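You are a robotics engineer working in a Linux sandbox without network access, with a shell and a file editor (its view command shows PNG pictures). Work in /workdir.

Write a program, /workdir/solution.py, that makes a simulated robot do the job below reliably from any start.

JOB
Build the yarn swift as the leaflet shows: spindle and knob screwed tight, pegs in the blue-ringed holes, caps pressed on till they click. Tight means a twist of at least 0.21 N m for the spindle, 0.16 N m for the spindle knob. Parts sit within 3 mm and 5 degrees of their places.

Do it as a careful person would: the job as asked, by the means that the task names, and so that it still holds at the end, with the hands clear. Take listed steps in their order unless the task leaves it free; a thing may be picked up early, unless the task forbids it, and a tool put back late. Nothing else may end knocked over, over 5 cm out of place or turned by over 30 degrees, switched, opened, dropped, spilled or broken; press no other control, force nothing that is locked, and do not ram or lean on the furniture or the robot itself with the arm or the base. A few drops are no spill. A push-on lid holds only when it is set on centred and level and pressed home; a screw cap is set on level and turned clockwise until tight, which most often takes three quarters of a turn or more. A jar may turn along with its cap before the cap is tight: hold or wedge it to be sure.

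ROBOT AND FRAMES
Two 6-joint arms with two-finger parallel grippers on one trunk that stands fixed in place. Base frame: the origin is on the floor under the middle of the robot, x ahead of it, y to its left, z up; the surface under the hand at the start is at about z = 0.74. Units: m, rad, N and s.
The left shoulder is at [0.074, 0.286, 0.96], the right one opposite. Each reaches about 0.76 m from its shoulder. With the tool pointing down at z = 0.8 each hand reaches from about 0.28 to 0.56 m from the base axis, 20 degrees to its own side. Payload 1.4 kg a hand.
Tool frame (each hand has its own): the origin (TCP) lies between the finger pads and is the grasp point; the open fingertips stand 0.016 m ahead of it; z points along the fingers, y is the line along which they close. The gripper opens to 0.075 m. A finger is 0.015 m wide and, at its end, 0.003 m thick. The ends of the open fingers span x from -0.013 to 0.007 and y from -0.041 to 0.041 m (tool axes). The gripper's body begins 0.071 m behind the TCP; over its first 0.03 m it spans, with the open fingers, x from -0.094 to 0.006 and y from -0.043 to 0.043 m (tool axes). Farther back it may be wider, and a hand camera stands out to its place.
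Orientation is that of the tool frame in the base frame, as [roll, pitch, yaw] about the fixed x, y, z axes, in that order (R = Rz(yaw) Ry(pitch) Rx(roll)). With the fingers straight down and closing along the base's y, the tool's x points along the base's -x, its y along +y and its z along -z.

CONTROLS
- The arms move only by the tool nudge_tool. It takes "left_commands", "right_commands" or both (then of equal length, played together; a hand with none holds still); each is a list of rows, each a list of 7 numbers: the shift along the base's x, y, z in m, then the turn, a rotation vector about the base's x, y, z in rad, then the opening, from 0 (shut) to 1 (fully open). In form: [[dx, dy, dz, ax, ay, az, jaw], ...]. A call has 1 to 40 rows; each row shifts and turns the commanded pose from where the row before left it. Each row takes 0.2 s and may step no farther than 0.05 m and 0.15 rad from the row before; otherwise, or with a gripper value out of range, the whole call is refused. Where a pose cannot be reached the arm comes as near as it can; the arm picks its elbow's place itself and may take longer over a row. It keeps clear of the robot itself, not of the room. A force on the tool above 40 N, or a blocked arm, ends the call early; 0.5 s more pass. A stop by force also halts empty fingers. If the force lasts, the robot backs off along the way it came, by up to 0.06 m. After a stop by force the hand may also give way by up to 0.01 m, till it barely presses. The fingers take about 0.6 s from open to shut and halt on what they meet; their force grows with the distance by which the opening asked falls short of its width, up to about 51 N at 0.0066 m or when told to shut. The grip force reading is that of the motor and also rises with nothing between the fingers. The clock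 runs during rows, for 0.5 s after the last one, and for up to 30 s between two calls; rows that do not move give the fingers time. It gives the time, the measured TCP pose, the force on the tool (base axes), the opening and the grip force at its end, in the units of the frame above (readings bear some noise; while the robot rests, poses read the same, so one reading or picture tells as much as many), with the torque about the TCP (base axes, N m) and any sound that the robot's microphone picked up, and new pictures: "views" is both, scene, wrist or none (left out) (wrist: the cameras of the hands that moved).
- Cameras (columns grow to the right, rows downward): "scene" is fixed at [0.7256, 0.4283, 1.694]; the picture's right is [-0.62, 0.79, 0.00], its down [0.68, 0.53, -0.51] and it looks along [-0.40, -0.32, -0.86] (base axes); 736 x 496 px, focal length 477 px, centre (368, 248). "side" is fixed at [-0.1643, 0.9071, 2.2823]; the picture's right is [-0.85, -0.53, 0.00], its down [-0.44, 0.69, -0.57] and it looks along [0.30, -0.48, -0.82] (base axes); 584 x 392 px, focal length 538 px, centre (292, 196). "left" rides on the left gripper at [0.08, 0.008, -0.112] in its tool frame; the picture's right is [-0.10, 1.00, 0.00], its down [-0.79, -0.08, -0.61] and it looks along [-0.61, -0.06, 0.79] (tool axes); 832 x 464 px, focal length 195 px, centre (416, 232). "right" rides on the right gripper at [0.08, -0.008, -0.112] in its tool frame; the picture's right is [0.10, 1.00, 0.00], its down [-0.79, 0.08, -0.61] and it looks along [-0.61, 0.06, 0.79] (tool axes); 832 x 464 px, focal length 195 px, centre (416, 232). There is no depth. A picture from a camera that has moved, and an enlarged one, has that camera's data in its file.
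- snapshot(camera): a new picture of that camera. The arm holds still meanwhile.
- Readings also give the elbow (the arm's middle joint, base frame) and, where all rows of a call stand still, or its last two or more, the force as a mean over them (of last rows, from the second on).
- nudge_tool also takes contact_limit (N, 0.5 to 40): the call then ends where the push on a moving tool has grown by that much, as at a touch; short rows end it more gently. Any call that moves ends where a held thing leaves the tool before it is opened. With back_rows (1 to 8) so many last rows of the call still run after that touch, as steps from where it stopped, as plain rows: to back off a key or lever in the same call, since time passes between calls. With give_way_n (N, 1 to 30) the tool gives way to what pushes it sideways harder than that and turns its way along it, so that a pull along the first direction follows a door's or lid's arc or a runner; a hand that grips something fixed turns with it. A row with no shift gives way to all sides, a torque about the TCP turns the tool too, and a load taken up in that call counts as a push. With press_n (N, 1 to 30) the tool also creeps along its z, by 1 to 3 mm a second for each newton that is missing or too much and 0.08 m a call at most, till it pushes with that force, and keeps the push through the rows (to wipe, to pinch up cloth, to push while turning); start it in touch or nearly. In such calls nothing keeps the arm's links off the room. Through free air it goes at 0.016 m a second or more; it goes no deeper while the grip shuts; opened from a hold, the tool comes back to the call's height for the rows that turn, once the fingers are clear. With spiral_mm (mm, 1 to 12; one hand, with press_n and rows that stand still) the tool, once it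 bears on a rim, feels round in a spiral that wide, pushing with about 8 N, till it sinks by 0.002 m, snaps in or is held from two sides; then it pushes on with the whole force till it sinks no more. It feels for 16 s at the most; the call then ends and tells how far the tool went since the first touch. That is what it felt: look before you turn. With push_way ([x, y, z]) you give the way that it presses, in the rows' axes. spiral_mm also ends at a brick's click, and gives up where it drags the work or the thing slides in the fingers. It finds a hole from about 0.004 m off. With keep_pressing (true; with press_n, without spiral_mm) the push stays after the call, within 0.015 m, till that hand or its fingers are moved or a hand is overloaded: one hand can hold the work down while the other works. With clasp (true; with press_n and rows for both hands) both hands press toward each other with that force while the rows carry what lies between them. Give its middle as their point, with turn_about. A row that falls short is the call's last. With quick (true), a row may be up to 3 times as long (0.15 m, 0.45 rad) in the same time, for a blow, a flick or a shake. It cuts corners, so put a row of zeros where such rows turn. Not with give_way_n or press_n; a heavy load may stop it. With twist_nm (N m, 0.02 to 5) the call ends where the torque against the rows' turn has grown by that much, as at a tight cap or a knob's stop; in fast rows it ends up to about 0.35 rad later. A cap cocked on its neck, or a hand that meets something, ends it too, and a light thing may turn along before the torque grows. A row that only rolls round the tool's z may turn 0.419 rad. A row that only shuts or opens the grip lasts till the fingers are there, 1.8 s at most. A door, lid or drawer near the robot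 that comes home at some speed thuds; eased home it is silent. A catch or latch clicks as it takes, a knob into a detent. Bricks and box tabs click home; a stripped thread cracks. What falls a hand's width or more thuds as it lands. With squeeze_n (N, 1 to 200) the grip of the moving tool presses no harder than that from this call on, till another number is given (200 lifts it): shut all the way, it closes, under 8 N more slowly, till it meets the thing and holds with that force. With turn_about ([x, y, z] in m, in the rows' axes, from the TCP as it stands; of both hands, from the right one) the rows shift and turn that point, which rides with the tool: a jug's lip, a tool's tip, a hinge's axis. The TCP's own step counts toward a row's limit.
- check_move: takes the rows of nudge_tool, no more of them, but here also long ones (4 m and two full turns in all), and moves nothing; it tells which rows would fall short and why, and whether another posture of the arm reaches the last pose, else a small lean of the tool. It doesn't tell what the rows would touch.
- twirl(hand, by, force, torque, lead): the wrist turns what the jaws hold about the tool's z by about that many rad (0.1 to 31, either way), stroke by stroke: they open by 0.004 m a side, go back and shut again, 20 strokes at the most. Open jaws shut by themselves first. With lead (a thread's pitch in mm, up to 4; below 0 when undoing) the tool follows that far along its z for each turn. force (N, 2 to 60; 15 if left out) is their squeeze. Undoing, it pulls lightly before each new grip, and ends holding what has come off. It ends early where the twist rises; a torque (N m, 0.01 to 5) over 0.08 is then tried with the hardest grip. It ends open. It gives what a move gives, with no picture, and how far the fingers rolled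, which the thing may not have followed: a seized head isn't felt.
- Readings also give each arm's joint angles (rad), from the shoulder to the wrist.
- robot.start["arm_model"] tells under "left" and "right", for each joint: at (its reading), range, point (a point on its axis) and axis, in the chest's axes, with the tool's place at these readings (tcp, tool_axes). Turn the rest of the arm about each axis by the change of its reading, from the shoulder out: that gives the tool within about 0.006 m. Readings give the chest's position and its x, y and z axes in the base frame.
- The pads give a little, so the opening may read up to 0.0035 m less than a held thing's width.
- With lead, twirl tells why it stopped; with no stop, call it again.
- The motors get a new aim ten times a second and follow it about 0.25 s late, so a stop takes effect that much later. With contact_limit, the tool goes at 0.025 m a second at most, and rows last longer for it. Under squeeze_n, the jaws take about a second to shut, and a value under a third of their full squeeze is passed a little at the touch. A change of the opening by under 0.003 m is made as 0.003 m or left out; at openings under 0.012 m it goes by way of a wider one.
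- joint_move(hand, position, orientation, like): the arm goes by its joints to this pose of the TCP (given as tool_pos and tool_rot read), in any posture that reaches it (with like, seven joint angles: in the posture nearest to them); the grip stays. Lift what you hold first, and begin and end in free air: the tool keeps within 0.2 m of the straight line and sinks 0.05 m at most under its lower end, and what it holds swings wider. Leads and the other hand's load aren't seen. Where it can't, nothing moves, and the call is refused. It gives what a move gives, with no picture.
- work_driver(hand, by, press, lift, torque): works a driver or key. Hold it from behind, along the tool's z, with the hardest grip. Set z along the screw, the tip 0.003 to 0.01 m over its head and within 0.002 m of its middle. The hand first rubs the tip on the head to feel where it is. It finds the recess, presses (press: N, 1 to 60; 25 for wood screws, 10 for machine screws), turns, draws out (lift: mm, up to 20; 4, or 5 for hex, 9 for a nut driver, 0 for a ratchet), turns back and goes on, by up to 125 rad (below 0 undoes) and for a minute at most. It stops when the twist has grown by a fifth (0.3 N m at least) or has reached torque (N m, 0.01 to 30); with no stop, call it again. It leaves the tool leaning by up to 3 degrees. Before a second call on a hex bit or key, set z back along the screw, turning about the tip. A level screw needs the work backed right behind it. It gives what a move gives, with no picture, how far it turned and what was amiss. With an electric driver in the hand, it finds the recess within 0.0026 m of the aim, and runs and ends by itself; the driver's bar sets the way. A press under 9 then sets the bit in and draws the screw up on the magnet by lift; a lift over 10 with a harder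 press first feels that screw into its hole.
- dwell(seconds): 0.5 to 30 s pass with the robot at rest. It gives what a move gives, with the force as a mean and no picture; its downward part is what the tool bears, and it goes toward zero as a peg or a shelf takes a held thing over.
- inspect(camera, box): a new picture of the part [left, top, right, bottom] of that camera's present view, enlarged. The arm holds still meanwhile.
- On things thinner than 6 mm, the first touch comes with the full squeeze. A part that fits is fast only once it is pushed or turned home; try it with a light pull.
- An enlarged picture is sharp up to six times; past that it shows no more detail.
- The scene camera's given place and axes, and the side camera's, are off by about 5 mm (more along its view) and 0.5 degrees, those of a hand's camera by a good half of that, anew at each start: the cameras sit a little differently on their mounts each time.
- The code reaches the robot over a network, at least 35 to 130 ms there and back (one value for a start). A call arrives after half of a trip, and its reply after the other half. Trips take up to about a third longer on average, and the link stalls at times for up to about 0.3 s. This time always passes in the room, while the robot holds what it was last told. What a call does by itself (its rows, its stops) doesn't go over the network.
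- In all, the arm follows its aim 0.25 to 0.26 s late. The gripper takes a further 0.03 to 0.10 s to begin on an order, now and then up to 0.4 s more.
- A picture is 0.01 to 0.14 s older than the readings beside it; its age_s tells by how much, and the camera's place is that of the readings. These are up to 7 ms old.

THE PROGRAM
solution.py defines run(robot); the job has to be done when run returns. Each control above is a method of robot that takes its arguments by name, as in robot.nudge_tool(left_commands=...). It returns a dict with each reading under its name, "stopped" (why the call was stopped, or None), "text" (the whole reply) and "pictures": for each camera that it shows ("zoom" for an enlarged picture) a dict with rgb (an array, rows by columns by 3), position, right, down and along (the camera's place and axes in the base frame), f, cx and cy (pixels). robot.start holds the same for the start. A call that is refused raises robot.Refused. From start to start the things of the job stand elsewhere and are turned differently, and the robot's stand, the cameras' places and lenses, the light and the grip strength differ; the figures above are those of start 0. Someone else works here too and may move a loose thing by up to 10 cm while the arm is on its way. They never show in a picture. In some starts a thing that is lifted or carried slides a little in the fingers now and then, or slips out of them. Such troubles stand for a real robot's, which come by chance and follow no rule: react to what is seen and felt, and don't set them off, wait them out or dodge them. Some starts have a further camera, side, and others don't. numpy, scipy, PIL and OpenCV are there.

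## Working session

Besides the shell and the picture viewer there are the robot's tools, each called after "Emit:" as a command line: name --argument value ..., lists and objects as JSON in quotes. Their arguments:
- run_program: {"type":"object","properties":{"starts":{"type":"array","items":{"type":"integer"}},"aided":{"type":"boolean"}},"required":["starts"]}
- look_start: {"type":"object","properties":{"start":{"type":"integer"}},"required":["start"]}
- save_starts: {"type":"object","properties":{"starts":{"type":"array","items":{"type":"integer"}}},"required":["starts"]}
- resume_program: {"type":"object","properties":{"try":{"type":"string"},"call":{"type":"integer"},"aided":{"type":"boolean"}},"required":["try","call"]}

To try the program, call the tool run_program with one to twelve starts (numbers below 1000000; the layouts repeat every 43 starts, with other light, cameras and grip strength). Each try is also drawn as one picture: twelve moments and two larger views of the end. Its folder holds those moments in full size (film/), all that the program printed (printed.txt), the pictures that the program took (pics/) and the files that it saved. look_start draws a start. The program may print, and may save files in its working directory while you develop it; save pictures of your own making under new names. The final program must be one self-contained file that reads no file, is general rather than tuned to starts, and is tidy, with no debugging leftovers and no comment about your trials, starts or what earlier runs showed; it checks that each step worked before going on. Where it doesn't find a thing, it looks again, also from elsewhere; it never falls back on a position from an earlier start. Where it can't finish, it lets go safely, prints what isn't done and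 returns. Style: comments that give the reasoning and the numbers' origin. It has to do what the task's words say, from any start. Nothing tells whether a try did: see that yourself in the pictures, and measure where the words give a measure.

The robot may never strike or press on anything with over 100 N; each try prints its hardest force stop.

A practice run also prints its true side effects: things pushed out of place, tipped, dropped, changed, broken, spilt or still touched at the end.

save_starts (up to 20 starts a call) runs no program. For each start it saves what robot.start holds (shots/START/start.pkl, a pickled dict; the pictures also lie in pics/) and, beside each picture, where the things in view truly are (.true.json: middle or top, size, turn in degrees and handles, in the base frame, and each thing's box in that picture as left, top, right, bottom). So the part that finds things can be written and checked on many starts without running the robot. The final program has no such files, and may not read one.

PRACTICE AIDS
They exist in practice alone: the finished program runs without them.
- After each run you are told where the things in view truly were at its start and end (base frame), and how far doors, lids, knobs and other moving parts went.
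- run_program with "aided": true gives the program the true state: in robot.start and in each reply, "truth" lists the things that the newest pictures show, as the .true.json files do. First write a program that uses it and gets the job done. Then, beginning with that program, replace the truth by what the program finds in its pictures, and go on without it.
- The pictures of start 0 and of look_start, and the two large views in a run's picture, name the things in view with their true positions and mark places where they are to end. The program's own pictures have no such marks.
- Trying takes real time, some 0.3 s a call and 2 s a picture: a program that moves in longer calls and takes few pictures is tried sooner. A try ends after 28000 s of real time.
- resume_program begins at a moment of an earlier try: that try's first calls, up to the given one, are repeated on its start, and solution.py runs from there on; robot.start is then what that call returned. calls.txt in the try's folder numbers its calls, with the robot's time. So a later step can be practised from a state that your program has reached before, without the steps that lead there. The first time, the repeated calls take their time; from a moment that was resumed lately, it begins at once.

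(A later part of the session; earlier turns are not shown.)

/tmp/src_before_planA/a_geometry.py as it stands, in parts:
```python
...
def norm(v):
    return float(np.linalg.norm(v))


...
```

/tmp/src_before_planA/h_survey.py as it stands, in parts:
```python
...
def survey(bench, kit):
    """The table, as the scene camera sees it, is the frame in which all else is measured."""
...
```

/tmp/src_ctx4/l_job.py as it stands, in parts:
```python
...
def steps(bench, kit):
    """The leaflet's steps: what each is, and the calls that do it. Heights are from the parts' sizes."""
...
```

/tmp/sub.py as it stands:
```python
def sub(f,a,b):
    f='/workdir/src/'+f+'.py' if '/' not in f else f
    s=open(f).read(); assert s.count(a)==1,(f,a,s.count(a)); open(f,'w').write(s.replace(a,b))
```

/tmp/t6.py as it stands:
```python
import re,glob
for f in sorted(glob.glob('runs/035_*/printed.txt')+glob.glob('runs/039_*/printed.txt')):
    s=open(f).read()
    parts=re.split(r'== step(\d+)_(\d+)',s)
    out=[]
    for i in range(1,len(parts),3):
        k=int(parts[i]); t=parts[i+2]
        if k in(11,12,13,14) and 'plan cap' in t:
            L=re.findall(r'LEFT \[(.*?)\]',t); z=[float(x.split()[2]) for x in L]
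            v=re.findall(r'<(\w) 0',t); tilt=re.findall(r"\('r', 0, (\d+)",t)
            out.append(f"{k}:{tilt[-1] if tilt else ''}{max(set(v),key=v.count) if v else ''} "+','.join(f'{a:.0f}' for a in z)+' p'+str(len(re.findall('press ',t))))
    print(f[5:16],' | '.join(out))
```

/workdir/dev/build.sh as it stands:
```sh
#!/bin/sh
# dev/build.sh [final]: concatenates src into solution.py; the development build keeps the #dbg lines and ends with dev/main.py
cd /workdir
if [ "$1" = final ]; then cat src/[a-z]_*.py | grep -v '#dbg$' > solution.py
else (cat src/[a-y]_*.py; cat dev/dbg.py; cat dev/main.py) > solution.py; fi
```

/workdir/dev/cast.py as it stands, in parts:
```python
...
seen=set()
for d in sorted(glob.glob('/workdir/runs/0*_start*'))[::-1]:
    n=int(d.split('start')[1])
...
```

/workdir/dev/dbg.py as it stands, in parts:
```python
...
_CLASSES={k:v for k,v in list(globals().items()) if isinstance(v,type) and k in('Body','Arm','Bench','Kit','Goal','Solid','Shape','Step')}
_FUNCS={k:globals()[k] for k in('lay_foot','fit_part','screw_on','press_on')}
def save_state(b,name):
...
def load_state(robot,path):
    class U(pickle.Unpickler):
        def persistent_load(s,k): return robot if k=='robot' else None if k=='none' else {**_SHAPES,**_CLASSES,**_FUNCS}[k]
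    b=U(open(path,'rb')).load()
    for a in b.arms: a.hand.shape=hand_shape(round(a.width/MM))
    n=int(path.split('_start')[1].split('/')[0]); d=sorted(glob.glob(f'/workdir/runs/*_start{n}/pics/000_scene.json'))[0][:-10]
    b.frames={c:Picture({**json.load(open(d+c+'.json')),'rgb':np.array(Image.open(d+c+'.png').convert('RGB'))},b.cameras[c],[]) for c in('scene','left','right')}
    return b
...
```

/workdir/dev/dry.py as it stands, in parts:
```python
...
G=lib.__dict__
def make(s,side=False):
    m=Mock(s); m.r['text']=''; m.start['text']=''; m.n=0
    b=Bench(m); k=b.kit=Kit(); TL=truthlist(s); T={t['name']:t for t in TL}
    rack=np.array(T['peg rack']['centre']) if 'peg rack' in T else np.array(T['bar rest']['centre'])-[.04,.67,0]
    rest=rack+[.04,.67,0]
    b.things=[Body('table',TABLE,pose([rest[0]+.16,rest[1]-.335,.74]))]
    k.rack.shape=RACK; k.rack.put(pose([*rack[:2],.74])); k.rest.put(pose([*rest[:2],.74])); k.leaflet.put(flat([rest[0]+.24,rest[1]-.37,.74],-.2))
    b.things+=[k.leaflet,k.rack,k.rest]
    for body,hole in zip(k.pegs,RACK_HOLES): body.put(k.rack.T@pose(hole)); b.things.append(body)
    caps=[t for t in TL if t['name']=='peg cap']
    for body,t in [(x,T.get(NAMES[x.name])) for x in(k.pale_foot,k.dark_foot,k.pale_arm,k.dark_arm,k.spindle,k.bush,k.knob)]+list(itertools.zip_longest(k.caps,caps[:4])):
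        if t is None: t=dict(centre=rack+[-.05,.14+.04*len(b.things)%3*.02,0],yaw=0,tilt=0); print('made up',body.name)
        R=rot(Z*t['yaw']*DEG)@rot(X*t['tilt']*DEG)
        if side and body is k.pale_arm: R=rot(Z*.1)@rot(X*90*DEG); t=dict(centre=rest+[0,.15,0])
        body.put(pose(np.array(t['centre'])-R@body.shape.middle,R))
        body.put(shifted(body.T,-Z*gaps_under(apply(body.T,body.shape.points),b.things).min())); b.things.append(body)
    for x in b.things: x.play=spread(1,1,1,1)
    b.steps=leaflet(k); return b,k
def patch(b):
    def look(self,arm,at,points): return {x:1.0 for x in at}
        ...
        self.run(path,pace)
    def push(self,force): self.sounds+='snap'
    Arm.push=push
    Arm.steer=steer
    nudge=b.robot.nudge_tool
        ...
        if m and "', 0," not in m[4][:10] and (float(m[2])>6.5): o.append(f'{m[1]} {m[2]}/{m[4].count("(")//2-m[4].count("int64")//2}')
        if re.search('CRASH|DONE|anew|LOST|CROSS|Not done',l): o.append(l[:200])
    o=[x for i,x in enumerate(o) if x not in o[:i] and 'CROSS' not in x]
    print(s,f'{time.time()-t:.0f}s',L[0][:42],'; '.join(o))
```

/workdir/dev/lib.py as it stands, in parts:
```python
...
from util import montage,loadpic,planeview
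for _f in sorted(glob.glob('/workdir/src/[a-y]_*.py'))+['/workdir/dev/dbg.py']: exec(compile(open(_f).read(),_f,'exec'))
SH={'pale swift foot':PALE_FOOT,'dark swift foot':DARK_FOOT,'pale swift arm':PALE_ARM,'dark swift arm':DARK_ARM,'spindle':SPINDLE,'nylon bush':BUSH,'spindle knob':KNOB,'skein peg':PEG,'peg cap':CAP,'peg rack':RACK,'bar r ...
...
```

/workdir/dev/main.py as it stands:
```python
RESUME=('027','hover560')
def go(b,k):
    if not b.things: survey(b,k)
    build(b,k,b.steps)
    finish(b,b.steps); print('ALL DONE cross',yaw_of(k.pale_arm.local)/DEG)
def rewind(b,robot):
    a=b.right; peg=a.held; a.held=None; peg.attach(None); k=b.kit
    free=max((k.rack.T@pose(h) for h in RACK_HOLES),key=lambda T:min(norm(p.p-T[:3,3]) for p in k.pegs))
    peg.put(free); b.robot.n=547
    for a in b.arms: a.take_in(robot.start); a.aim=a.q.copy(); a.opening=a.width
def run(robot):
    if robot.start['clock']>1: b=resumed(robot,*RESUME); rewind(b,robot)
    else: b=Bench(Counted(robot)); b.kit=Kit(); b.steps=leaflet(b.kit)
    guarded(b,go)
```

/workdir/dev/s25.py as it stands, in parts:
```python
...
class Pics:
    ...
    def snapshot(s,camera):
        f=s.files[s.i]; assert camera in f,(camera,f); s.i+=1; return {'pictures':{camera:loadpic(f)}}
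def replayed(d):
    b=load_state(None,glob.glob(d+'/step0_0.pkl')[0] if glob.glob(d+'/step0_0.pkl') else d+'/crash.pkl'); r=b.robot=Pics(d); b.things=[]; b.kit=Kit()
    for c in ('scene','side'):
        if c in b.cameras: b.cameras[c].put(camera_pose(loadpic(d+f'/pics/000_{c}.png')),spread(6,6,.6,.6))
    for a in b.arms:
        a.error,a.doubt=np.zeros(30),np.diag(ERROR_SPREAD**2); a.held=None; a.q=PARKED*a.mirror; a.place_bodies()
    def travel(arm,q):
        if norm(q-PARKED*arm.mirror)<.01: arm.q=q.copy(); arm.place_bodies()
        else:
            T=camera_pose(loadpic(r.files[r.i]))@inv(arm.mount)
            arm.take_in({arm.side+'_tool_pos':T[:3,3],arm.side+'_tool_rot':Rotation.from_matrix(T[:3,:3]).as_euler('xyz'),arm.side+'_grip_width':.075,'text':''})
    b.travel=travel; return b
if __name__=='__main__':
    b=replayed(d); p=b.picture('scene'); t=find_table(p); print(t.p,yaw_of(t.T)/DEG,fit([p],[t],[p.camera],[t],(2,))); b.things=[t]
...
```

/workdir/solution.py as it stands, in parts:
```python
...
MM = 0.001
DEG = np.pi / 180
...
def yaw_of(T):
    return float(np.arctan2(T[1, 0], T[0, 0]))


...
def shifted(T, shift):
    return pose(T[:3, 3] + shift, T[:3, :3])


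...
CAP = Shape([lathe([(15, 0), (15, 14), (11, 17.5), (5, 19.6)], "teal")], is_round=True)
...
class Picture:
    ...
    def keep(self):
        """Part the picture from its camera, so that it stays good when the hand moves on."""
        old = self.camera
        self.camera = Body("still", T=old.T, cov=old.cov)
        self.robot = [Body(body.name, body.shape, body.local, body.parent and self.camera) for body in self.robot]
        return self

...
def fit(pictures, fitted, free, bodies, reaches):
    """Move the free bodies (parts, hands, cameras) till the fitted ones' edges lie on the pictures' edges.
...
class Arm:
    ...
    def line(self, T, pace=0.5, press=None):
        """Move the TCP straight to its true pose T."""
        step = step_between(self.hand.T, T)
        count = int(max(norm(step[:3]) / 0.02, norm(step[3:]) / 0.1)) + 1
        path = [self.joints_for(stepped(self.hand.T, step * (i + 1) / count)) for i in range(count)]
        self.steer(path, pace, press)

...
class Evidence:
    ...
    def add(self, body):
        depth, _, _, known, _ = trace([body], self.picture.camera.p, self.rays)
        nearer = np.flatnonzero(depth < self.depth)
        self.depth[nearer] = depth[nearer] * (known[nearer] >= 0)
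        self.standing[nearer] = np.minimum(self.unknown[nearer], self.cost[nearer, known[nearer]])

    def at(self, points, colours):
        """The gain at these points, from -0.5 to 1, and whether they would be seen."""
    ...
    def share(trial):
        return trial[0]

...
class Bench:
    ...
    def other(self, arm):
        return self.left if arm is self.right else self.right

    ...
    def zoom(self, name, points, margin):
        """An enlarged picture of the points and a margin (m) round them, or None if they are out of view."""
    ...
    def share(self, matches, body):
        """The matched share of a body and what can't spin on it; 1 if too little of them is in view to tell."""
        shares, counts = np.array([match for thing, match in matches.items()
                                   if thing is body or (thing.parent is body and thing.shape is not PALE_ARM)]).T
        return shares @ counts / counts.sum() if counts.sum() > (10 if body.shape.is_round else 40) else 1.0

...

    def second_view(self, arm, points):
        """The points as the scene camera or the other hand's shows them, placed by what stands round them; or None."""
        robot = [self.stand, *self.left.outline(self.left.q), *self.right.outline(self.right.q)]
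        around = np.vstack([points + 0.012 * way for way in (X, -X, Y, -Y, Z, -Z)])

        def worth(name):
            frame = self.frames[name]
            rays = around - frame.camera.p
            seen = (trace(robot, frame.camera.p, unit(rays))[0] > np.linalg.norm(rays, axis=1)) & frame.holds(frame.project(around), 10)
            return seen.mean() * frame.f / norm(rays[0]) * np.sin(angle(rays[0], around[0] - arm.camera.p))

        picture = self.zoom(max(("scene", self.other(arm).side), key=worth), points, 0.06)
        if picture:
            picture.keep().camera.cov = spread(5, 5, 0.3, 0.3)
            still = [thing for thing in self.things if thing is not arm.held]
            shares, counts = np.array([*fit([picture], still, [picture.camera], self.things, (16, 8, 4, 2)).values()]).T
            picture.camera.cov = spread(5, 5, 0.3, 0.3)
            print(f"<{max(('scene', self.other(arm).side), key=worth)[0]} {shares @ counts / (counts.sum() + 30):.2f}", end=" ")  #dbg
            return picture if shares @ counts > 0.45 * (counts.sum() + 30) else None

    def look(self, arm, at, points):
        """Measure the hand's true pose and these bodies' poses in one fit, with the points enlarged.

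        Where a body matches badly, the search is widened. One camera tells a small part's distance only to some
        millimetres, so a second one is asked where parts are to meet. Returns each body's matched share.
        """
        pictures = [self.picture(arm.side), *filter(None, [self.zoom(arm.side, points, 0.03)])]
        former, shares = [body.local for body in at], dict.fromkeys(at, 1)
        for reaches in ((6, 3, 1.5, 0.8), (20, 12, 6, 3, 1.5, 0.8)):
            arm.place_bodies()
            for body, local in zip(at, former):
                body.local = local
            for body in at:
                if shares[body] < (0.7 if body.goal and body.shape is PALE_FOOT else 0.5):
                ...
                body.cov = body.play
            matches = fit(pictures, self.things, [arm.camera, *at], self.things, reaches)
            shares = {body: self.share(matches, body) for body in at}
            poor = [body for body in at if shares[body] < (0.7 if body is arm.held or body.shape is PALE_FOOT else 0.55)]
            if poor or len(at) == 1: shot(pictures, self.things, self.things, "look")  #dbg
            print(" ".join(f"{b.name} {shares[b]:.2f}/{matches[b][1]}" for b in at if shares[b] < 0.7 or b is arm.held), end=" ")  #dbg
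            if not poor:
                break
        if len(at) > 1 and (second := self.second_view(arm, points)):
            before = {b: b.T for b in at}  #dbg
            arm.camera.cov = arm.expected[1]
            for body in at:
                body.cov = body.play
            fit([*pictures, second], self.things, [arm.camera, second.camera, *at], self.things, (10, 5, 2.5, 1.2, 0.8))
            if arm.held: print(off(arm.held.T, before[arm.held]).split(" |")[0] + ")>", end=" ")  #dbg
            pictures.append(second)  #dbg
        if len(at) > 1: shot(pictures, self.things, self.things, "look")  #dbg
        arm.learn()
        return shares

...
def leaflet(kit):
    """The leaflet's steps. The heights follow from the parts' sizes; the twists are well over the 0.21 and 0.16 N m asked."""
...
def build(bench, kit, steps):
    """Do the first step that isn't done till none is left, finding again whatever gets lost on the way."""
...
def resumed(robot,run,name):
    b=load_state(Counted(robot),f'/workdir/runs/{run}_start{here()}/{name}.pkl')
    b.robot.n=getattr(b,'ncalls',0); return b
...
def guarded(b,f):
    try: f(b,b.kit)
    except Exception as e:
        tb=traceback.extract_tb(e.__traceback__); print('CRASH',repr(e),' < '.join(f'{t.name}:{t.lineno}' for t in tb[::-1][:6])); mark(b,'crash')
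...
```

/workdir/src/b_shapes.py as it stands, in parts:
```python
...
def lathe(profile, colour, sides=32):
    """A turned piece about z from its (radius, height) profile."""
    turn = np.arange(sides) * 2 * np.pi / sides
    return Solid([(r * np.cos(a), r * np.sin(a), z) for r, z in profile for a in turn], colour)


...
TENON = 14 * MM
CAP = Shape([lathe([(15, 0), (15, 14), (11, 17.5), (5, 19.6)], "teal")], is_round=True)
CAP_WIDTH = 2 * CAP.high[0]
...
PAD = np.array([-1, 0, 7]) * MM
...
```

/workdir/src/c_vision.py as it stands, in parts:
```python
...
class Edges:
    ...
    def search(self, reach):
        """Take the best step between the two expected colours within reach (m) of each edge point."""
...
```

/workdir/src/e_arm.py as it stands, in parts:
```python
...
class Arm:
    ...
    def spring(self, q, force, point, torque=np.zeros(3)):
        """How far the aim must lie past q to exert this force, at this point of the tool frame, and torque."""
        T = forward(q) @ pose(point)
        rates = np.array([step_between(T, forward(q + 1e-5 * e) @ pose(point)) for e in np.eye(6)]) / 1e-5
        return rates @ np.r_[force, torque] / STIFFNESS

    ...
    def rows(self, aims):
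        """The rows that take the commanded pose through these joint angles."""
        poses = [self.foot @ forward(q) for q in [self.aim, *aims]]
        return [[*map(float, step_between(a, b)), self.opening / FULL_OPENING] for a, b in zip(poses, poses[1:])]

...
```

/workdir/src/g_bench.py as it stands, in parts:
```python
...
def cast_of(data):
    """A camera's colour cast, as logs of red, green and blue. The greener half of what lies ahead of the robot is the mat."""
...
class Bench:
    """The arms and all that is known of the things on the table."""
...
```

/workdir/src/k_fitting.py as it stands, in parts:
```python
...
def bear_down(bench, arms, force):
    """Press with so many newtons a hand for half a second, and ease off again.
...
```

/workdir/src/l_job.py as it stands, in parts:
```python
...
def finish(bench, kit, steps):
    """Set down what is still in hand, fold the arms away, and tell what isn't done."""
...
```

```bash
cd /workdir; pkill -f capbias; cat > /tmp/ed2.py <<'E'
exec(open('/tmp/sub.py').read())
sub('b_shapes','lathe([(15, 0), (15, 14), (11, 17.5), (5, 19.6)], "teal")','lathe([(14.8, 0), (14.8, 14), (11, 17.5), (5, 19.6)], "teal")')
sub('/workdir/dev/dbg.py',"_FUNCS={k:globals()[k] for k in('lay_foot','fit_part','screw_on','press_on')}","_FUNCS={k:globals()[k] for k in('lay_foot','fit_part','screw_on')}; _FUNCS['press_on']=fit_part")
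sub('/workdir/dev/dbg.py',"    return b\nclass Counted","    b.casts={c:cast_of({**json.load(open(d+c+'.json')),'rgb':np.array(Image.open(d+c+'.png').convert('RGB'))}) for c in('scene','left','right')} if not hasattr(b,'casts') else b.casts\n    return b\nclass Counted")
sub('/workdir/dev/dry.py',"""    def push(self,force): self.sounds+='snap'
    Arm.push=push
""","""    def bear_down(bench,arms,force):
        for a in arms:
            aims=a.aim+np.r_[1:7,6,6,5:-1:-1][:,None]/6*a.spring(a.q,-Z*26,PAD); r=np.array(a.rows(aims)); print('ROWS',np.linalg.norm(r[:,:3],axis=1).max().round(3),np.linalg.norm(r[:,3:6],axis=1).max().round(3))
            a.sounds+='snap'*len(arms)
    G['bear_down']=bear_down; Bench.astir=lambda s,a:False
""")
sub('/workdir/dev/dry.py',"re.search('CRASH|DONE|anew|LOST|CROSS|Not done',l)","re.search('CRASH|DONE|anew|LOST|CROSS|Not done|^team',l)")
sub('/workdir/dev/main.py',"finish(b,b.steps)","finish(b,k,b.steps)")
E
python3 /tmp/ed2.py; cat /tmp/dryall.sh; ls shots | tr '\n' ' '; sh /tmp/dryall.sh 0 2 7 13; grep -h ROWS /tmp/dry[027].txt | head -20
```

```text
cd /workdir; export OMP_NUM_THREADS=1
echo "$@" | tr ' ' '\n' | xargs -P 2 -n 1 python dev/dry.py 2>&1 | cut -c1-420
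0 1 10 11 12 13 14 15 16 17 18 19 2 3 4 5 6 7 8 9 0 21s site 0.1 None from [ 0.36 -0.01] spindle 10.7/1; team [('r', 0.4, 15), ('l', 1.2, 30)]; ALL DONE
2 22s site 1.2 (array([ 0.38, -0.01]), 90) from  spindle 8.7/1; team [('l', 1.3, 30), ('r', 0.4, 15)]; ALL DONE
7 21s site 1.7 (array([ 0.38, -0.01]), 90) from  spindle 8.8/1; team [('r', 0.4, 15), ('l', 1.3, 30)]; ALL DONE
13 23s site 1.6 (array([ 0.38, -0.01]), 90) from  spindle 6.7/1; team [('l', 0.4, 15), ('r', 1.1, 30)]; ALL DONE
ROWS 0.01 0.038
ROWS 0.021 0.067
ROWS 0.021 0.069
ROWS 0.011 0.039
ROWS 0.022 0.069
ROWS 0.011 0.039
ROWS 0.022 0.071
ROWS 0.011 0.039
ROWS 0.011 0.039
ROWS 0.022 0.069
ROWS 0.011 0.039
ROWS 0.022 0.071
```

```bash
cd /workdir; tail -42 runs/038_start9/solution.py; tail -30 runs/038_start9/printed.txt | cut -c1-260; python3 /tmp/t6.py 2>&1 | tail -30 | cut -c1-200
```

```text
    for i in range(n):
        r=b.robot.snapshot(camera=arm.side); im=blurred(r,arm.side)
        if prev is not None: ms.append(int((np.abs(im-prev).max(2)>25).sum()))
        print(f"    moved {ms[-1] if ms else '-'} {truth(r,near)}"); prev=im
        time.sleep(gap)
    return ms
def snap_on(b,goal):
    arm=b.right; cap=arm.held; arm.sounds,level='',goal.T[2,3]
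    assert insert(b,arm,goal)
    seat=pose([*cap.p[:2],level-0.009],cap.T[:3,:3])
    for more in (11,15,18,21):
        arm.line(seat@arm.grasp,0.15,press=6); arm.push(more)
        if 'snap' in arm.sounds: break
def regrip(b,arm,cap,hold):
    look_at_swift(b,arm,cap.parent,0); print()
    arm.jaws(0.045); arm.line(backed_off(cap.T@hold,0.02)); arm.line(cap.T@hold); arm.line(cap.T@hold); arm.jaws(0)
def release(b,arm,near,gentle):
    for i in range(5):
        if gentle or i: arm.loosen()
        else: arm.jaws(0.033)
        st=b.astir(arm); print('cage width',arm.width,st)
        if not st: break
        watch(b,arm,near,1,0)
        arm.jaws(0); print('    reclosed',arm.width); watch(b,arm,near,1,0)
    arm.jaws(0.04); arm.rise(0.04)
    for i in range(15):
        if not b.astir(arm): break
        time.sleep(2)
    print('risen, waited',i)
def go(b,k):
    goal=undone(b,b.steps)[0].goal; arm=b.right; cap=arm.held; b.robot.limit=10**6
    snap_on(b,goal); near=cap.p.copy()
    ease(arm,goal); print('eased'); watch(b,arm,near,1,0)
    hold=arm.grasp; cap.attach(goal.target); arm.held=None; build_in(cap,goal); release(b,arm,near,True)
    out=unit((cap.p-k.pale_arm.p)*[1,1,0]); side=np.cross(Z,out)
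    for name,shift,turn,gentle in [('out4',4*out,0*Z,1),('out7',7*out,0*Z,1),('in7',-7*out,0*Z,1),('out5 down5',5*out-5*Z,0*Z,1),('down9',-9*Z,0*Z,1),('out5 fast',5*out,0*Z,0),('down9 fast',-9*Z,0*Z,0)]:
        regrip(b,arm,cap,hold)
        T=turned(shifted(cap.T,shift*MM),rot(turn*DEG),cap.p)@hold
        arm.line(T,0.15,press=0); print('TRIAL',name,off(arm.hand.T,cap.T@hold)); watch(b,arm,near,1,0)
        release(b,arm,near,gentle)
def run(robot):
    b=resumed(robot,'035','hover762'); guarded(b,go)
    reclosed 0.0288
    moved - cap [473, 104, 919] y-130 t1 peg [474, 103, 858] y2 t1 arm [372, -7, 804] y-133 t0
grip 13.4 0.0293 grip 6.4 0.0295 grip 5.4 0.0298 astir 348 cage width 0.0307 True
    moved - cap [473, 104, 919] y-130 t1 peg [474, 103, 859] y2 t1 arm [372, -7, 804] y-133 t0
    reclosed 0.0288
    moved - cap [473, 104, 919] y-130 t1 peg [474, 103, 858] y2 t1 arm [372, -7, 804] y-133 t0
grip 14.1 0.0293 grip 6.7 0.0295 grip 5.1 0.0298 astir 0 cage width 0.0307 False
astir 0 risen, waited 0
 <s 0.78 [9] 
TRIAL out5 fast (0.5 1.5 -3.7 | -0.3 0.6 0.1)
    moved - cap [477, 105, 917] y-130 t1 peg [476, 104, 856] y2 t1 arm [372, -7, 804] y-133 t1
astir 0 cage width 0.0329 False
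astir 0 risen, waited 0
 <s 0.87 [10] 
TRIAL down9 fast (0.1 0.1 -6.6 | 0.2 -0.2 0.0)
    moved - cap [476, 102, 913] y-130 t0 peg [476, 103, 853] y3 t0 arm [372, -7, 805] y-133 t3
astir 3349 cage width 0.0329 True
    moved - cap [472, 100, 919] y-135 t2 peg [473, 102, 858] y-3 t2 arm [372, -6, 804] y-133 t0
    reclosed 0.029
    moved - cap [476, 103, 918] y-131 t1 peg [476, 103, 857] y1 t1 arm [372, -6, 804] y-134 t0
grip 13.8 0.0293 grip 6.2 0.0298 grip 5.9 0.0298 astir 274 cage width 0.0307 True
    moved - cap [476, 102, 919] y-131 t0 peg [476, 102, 858] y1 t0 arm [372, -6, 804] y-134 t0
    reclosed 0.0288
    moved - cap [476, 103, 919] y-131 t0 peg [476, 102, 858] y1 t0 arm [372, -6, 804] y-134 t0
grip 14.5 0.0293 grip 6.5 0.0295 grip 5.3 0.0295 astir 27 cage width 0.0326 True
    moved - cap [476, 102, 919] y-131 t0 peg [476, 102, 858] y1 t0 arm [372, -6, 804] y-134 t0
    reclosed 0.0288
    moved - cap [476, 103, 919] y-131 t0 peg [476, 102, 858] y1 t0 arm [372, -6, 804] y-134 t0
grip 13.8 0.0293 grip 6.6 0.0295 grip 5.3 0.0298 astir 7 cage width 0.0336 False
astir 0 risen, waited 0
035_start10 11:45l -0 p1 | 12:29s -0 p1 | 13:17l 7,-0 p1 | 14:14s 1 p4 | 14:15s 1 p1
035_start11 11:45s 0 p1 | 12:46s -0 p1 | 13:14s 7,-0 p1 | 14:15s -1 p1
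035_start14 11:45l -0 p1 | 12:15s 1 p1 | 13:15l 7,7,7,7,7,7,7,7,7,7,-1 p1 | 14:16s -0 p1
035_start19 11:46s -1 p1 | 12:47l 1 p1 | 13:15s 0 p1 | 14:15l -0 p1
035_start2/ 11:45s 6,1 p1 | 12:14s -0 p1 | 13:29s -1 p1 | 14:13s 6,-0 p1
035_start4/ 11:  p0 | 11:45s -0 p1 | 12:29s 6,-3 p0 | 12:29s -0 p1 | 13:15s -1 p1 | 14:15s -1 p1
035_start5/ 11:45l 1 p1 | 12:44l 6,1 p1 | 13:15l -1 p1 | 14:14l -1 p1
035_start9/ 11:47s -1 p1 | 12:30s  p0 | 12:31s  p0 | 12:33s 0 p1 | 13:16s -1 p1 | 14:16s 0 p1
039_start20 11:s -1 p1 | 12:29l -0 p1 | 13:30s 6,-0 p1 | 14:15s -0 p1
039_start21 11:44s 0 p1 | 12:44l 7,6,6,0 p1 | 13:31s -1 p1 | 14:14s 0 p1
039_start22 11:44s 1 p1 | 12:  p0 | 12:60s -1 p1 | 13:46l -0 p1 | 14:15s -0 p1
039_start23 11:41l 0 p1 | 12:15s -0 p1 | 13:16l 7,7 p0 | 13:16l  p0 | 13:15l  p0 | 13:18l -0 p1 | 14:16l 3,5 p0
039_start24 11:43l 1 p1 | 12:15l -0 p2 | 13:15l 7,7,0 p1 | 14:40l 4,3,1 p4 | 14:40l 2,1 p4 | 14:39l 3,3,5,5,1 p4 | 14:40l  p0 | 14:39l 6,-0 p4
039_start25 
039_start26 11:48l -0 p1 | 12:15l -0 p1 | 13:16s -1 p1 | 14:30s 0 p1
039_start27 11:46l 0 p1 | 12:31l 6,-0 p1 | 13:16l 0 p1 | 14:15l 0 p1
```

```bash
cd /workdir; grep -n "def truth" -A12 runs/038_start9/solution.py | head -20; cat > /tmp/ed3.py <<'E'
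exec(open('/tmp/sub.py').read())
sub('g_bench','''    def second_view(self, arm, points):
        """The points as the scene camera or the other hand's shows them, placed by what stands round them; or None."""
''','''    def side_views(self, arm, points, count):
        """The points as the scene camera or the other hand's shows them, or both, placed by what stands round them."""
''')
sub('g_bench','''        picture = self.zoom(max(("scene", self.other(arm).side), key=worth), points, 0.06)
        if picture:
            picture.keep()''','''        names = sorted(("scene", self.other(arm).side), key=worth)[-count:]
        print("<" + "".join(name[0] for name in names), end=" ")  #dbg
        for picture in filter(None, [self.zoom(name, points, 0.06) for name in names]):
            picture.keep()''')
sub('g_bench','''            print(f"<{max(('scene', self.other(arm).side), key=worth)[0]} {shares @ counts / (counts.sum() + 30):.2f}", end=" ")  #dbg
            return picture if shares @ counts > 0.45 * (counts.sum() + 30) else None
''','''            print(f"{shares @ counts / (counts.sum() + 30):.2f}", end=" ")  #dbg
            if shares @ counts > 0.45 * (counts.sum() + 30):
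                yield picture
''')
sub('g_bench','''        millimetres, so a second one is asked where parts are to meet. Returns each body's matched share.
''','''        millimetres, so a second one is asked where parts are to meet, and a third for a cap, which the fingers
        largely hide. Returns each body's matched share.
''')
sub('g_bench','''        if len(at) > 1 and (second := self.second_view(arm, points)):''','''        if len(at) > 1 and (more := list(self.side_views(arm, points, 2 if at[0].shape is CAP else 1))):''')
sub('g_bench','''            fit([*pictures, second], self.things, [arm.camera, second.camera, *at], self.things, (10, 5, 2.5, 1.2, 0.8))
''','''            cameras = [arm.camera] + [picture.camera for picture in more]
            fit(pictures + more, self.things, cameras + at, self.things, (10, 5, 2.5, 1.2, 0.8))
''')
sub('g_bench','''            pictures.append(second)  #dbg''','''            pictures += more  #dbg''')
E
python3 /tmp/ed3.py; cat > dev/main.py <<'E'
def truth(b,tag):
    r=b.robot.snapshot(camera='scene'); T=r.get('truth') or []
    T=T['things'] if isinstance(T,dict) else T
    def f(t): return f"{t['centre'][0]*1e3:.1f},{t['centre'][1]*1e3:.1f},{t['centre'][2]*1e3:.1f} t{t['tilt']:.0f}"
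    o=[f"{n[-3:]} "+' | '.join(f(t) for t in sorted((t for t in T if t['name']==n and t['centre'][2]>.79),key=lambda t:np.arctan2(t['centre'][1],t['centre'][0]-.37))) for n in('peg cap','skein peg')]
    o+=[f"{t['name'][:4]} y{t['yaw']:.1f} t{t['tilt']:.1f}" for t in T if t['name'] in('pale swift arm','pale swift foot')]
    print('\n  TRUE',tag,' ;; '.join(o))
def go(b,k):
    b.steps=b.steps[:-4]+leaflet(k)[-4:]
    G=globals(); old={n:G[n] for n in('leave_cap','bear_down','lower')}; n=[0]; missed=set()
    def leave_cap(bench,arm): truth(b,'before leave'); old['leave_cap'](bench,arm); truth(b,'left')
    def bear_down(*a): truth(b,'before press'); old['bear_down'](*a); truth(b,'pressed')
    def lower(arm,goal,aside):
        truth(b,'lined up')
        if arm.held.shape is CAP and sum(c.goal is not None for c in k.caps)>=2 and goal not in missed:
            missed.add(goal); print('ON PURPOSE'); aside=aside+X*3.5*MM; arm.line(shifted(arm.hand.T,aside),.3)
        old['lower'](arm,goal,aside); truth(b,'lowered')
    G.update(leave_cap=leave_cap,bear_down=bear_down,lower=lower)
    build(b,k,b.steps)
    finish(b,k,b.steps); truth(b,'end'); print('ALL DONE cross',yaw_of(k.pale_arm.local)/DEG)
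def run(robot):
    b=resumed(robot,'035','hover762'); guarded(b,go)
E
sh dev/build.sh; python3 -c "import ast;ast.parse(open('solution.py').read())"; python3 -c "
import json,glob
print(json.load(open(glob.glob('/workdir/shots/9/pics/*scene.true.json')[0]))['things'][:2])"; grep -n "bench.look(\|self.look(" src/*.py
```

```text
2303:def truth(r,near):
2304-    out=[]
2305-    T=r['truth']; T=T if isinstance(T,list) else T.get('things',T)
2306-    for name in ('peg cap','skein peg','pale swift arm'):
2307-        c=[t for t in T if t['name']==name]
2308-        if c:
2309-            t=min(c,key=lambda t:norm(np.array(t['centre'])[:2]-near[:2]))
2310-            out.append(f"{name.split()[-1]} {(np.array(t['centre'])*1000).round().astype(int).tolist()} y{t.get('yaw'):.0f} t{t.get('tilt')}")
2311-    return ' '.join(out)
2312-def blurred(r,side): return cv2.GaussianBlur(np.array(r['pictures'][side]['rgb'],np.float32),(0,0),1.2)
2313-def watch(b,arm,near,n,gap=0.4):
2314-    prev=None; ms=[]
2315-    for i in range(n):
[{'name': 'pale swift foot', 'centre': [0.415, 0.04, 0.759], 'size': [0.28, 0.04, 0.038], 'yaw': -90.0, 'tilt': 0, 'foot_top_z': [0.74, 0.778], 'box': [266, 220, 386, 276]}, {'name': 'dark swift foot', 'centre': [0.42, 0.375, 0.768], 'size': [0.28, 0.04, 0.024], 'yaw': 0.0, 'tilt': 0, 'foot_top_z': [0.756, 0.78], 'box': [438, 237, 495, 357]}]
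src/j_hands.py:80:    shares = bench.look(arm, [body, *also], body.middle[None] if points is None else points)
src/k_fitting.py:47:        shares = bench.look(arm, swift, body.middle[None])
src/k_fitting.py:59:    return bench.look(arm, swift, np.vstack([apply(part.T, part.shape.corners) for part in swift]))
```

```bash
cd /workdir/dev; export OMP_NUM_THREADS=1; cat > resurvey.py <<'E'
import sys; ds=sys.argv[1:]; sys.argv=['','x']
src=open('/workdir/dev/s25.py').read().split("if __name__")[0]; exec(src)
for d in ds:
    d='/workdir/runs/'+d; print('==',d[-11:]); print('OLD',*[l for l in open(d+'/printed.txt').read().split('== step0')[0].split('\n') if l.strip()],sep='\n    ')
    b=replayed(d); t=time.time()
    try: survey(b,b.kit)
    except Exception as e: print('EXC',repr(e))
    if os.path.exists(d+'/step0_0.pkl'):
        o=load_state(None,d+'/step0_0.pkl')
        print('  moved',[(x.name,round(min(norm(x.middle-y.middle) for y in o.things if y.name==x.name)/MM,1)) for x in b.things if any(y.name==x.name for y in o.things) and min(norm(x.middle-y.middle) for y in o.things if y.name==x.name)>2*MM],len(b.things),len(o.things),f'{time.time()-t:.0f}s',flush=True)
E
(python3 resurvey.py 039_start25 039_start24 035_start19 039_start21 039_start22 039_start20 039_start23 039_start26 039_start27 035_start2 035_start4 035_start5 035_start10 035_start11 035_start14 > /tmp/resurvey.txt 2>&1 &); sleep 45; cat /tmp/resurvey.txt
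```

```text
(no output)
```

Emit:
resume_program --try "035_start9" --call 762 --aided true

```text
start 9: the program ran to its end; ended at 1453 s after 403 calls; force stops 0; side effects: none; picture: runs/040_start9/film.png
truly, at the start (base frame, m): pale swift foot middle [0.415, 0.04, 0.759], turned -90.0 degrees; dark swift foot middle [0.42, 0.375, 0.768], turned 0.0 degrees; nylon bush middle [0.269, -0.239, 0.754], turned -52.0 degrees; pale swift arm middle [0.504, 0.489, 0.759], turned -1.0 degrees; dark swift arm middle [0.42, 0.303, 0.766], turned 0.0 degrees; skein peg middle [0.49, -0.22, 0.808], turned -90.0 degrees; skein peg middle [0.49, -0.27, 0.808], turned -90.0 degrees; skein peg middle [0.49, -0.32, 0.808], turned -90.0 degrees; skein peg middle [0.49, -0.37, 0.808], turned -90.0 degrees; spindle middle [0.237, -0.398, 0.757], turned -155.0 degrees; spindle knob middle [0.257, -0.322, 0.759], turned -57.0 degrees; peg cap middle [0.42, -0.225, 0.758], turned -90.0 degrees; peg cap middle [0.42, -0.29, 0.758], turned -90.0 degrees; peg cap middle [0.562, -0.31, 0.75], turned 134.0 degrees; peg cap middle [0.358, -0.285, 0.758], turned 28.0 degrees; peg rack middle [0.38, -0.295, 0.752], turned -90.0 degrees
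truly, at the end (base frame, m): pale swift foot middle [0.372, -0.007, 0.759], turned 3.0 degrees; dark swift foot middle [0.372, -0.006, 0.752], turned -87.0 degrees; nylon bush middle [0.372, -0.007, 0.788], turned -14.0 degrees; pale swift arm middle [0.372, -0.006, 0.804], turned -132.0 degrees; dark swift arm middle [0.372, -0.006, 0.804], turned -41.0 degrees; skein peg middle [0.484, -0.105, 0.858], turned -85.0 degrees; skein peg middle [0.473, 0.105, 0.858], turned -56.0 degrees; skein peg middle [0.26, 0.093, 0.858], turned -26.0 degrees; skein peg middle [0.271, -0.117, 0.858], turned -27.0 degrees; spindle middle [0.372, -0.007, 0.795], turned 117.0 degrees; spindle knob middle [0.372, -0.007, 0.826], turned 19.0 degrees; peg cap middle [0.484, -0.105, 0.919], turned -51.0 degrees; peg cap middle [0.26, 0.093, 0.919], turned -37.0 degrees; peg cap middle [0.473, 0.105, 0.919], turned 171.0 degrees; peg cap middle [0.271, -0.117, 0.919], turned 46.0 degrees; bar rest middle [0.42, 0.375, 0.748], turned -90.0 degrees
,920.0 t0 | 260.0,93.0,919.0 t0 ;; peg 271.0,-117.0,858.0 t0 | 484.0,-106.0,858.0 t0 | 472.0,104.0,858.0 t0 | 260.0,93.0,858.0 t0 ;; pale y3.0 t0.0 ;; pale y-132.0 t0.0
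== step15_1 call 1092 t 1379 cpu 97
astir 0  <s 0.81 [55] team [('r', 0.4, 15), ('l', 1.1, 30)]
 <s 0.90 [56] peg 0.70/36 <s 0.89 [57] at cap (-0.3 -0.6 -0.5 | -0.1 0.1 -0.3) width 28.8
 <s 0.90 [58]  <s 0.91 [59] at cap (-0.2 -0.1 0.4 | -0.2 -0.0 -0.0) width 28.8

  TRUE before press cap 272.0,-118.0,921.0 t0 | 484.0,-105.0,919.0 t0 | 473.0,106.0,920.0 t1 | 260.0,93.0,919.0 t0 ;; peg 271.0,-118.0,859.0 t0 | 484.0,-105.0,858.0 t0 | 473.0,105.0,858.0 t1 | 260.0,93.0,858.0 t0 ;; pale y3.0 t0.0 ;; pale y-132.0 t0.0
   ! nudge_tool 1123 None heard: snap, snap

  TRUE pressed cap 273.0,-118.0,919.0 t1 | 484.0,-105.0,919.0 t0 | 472.0,105.0,919.0 t0 | 260.0,93.0,919.0 t0 ;; peg 272.0,-118.0,859.0 t1 | 484.0,-105.0,858.0 t0 | 472.0,105.0,858.0 t0 | 260.0,93.0,858.0 t0 ;; pale y3.0 t0.0 ;; pale y-132.0 t0.0
press 18 (1.6 0.4 -2.5 | -0.6 0.3 -0.2) (-0.6 -0.8 -0.8 | -0.0 0.2 -0.0)

  TRUE before leave cap 273.0,-118.0,919.0 t1 | 484.0,-105.0,919.0 t0 | 472.0,105.0,919.0 t0 | 260.0,93.0,919.0 t0 ;; peg 272.0,-118.0,859.0 t1 | 484.0,-105.0,858.0 t0 | 472.0,105.0,858.0 t0 | 260.0,93.0,858.0 t0 ;; pale y3.0 t0.0 ;; pale y-132.0 t0.0
cage 33.8 astir 0 astir 0 
  TRUE left cap 272.0,-117.0,920.0 t0 | 484.0,-105.0,919.0 t0 | 472.0,105.0,918.0 t0 | 260.0,93.0,919.0 t0 ;; peg 272.0,-117.0,859.0 t0 | 484.0,-105.0,858.0 t0 | 472.0,105.0,858.0 t0 | 260.0,93.0,858.0 t0 ;; pale y3.0 t0.0 ;; pale y-132.0 t0.0
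led (-1.1 -0.3 -0.1 | 0.1 0.3 0.0) 
  TRUE before leave cap 272.0,-116.0,921.0 t1 | 485.0,-105.0,919.0 t1 | 472.0,106.0,917.0 t1 | 261.0,94.0,919.0 t1 ;; peg 272.0,-116.0,861.0 t1 | 484.0,-105.0,859.0 t1 | 473.0,105.0,857.0 t1 | 260.0,94.0,858.0 t1 ;; pale y3.0 t0.0 ;; pale y-132.0 t1.0
cage 33.8 astir 0 astir 0 
  TRUE left cap 271.0,-117.0,919.0 t0 | 484.0,-105.0,919.0 t0 | 473.0,105.0,919.0 t0 | 260.0,93.0,919.0 t0 ;; peg 271.0,-117.0,858.0 t0 | 484.0,-105.0,858.0 t0 | 473.0,105.0,858.0 t0 | 260.0,93.0,858.0 t0 ;; pale y3.0 t0.0 ;; pale y-132.0 t0.0
== step15_2 call 1156 t 1441 cpu 109
astir 0  <s 0.82 [60] CROSS -0.2
The swift is built.

  TRUE end cap 271.0,-117.0,919.0 t0 | 484.0,-105.0,919.0 t0 | 473.0,105.0,919.0 t0 | 260.0,93.0,919.0 t0 ;; peg 271.0,-117.0,858.0 t0 | 484.0,-105.0,858.0 t0 | 473.0,105.0,858.0 t0 | 260.0,93.0,858.0 t0 ;; pale y3.0 t0.0 ;; pale y-132.0 t0.0
ALL DONE cross 45.189746375467
```

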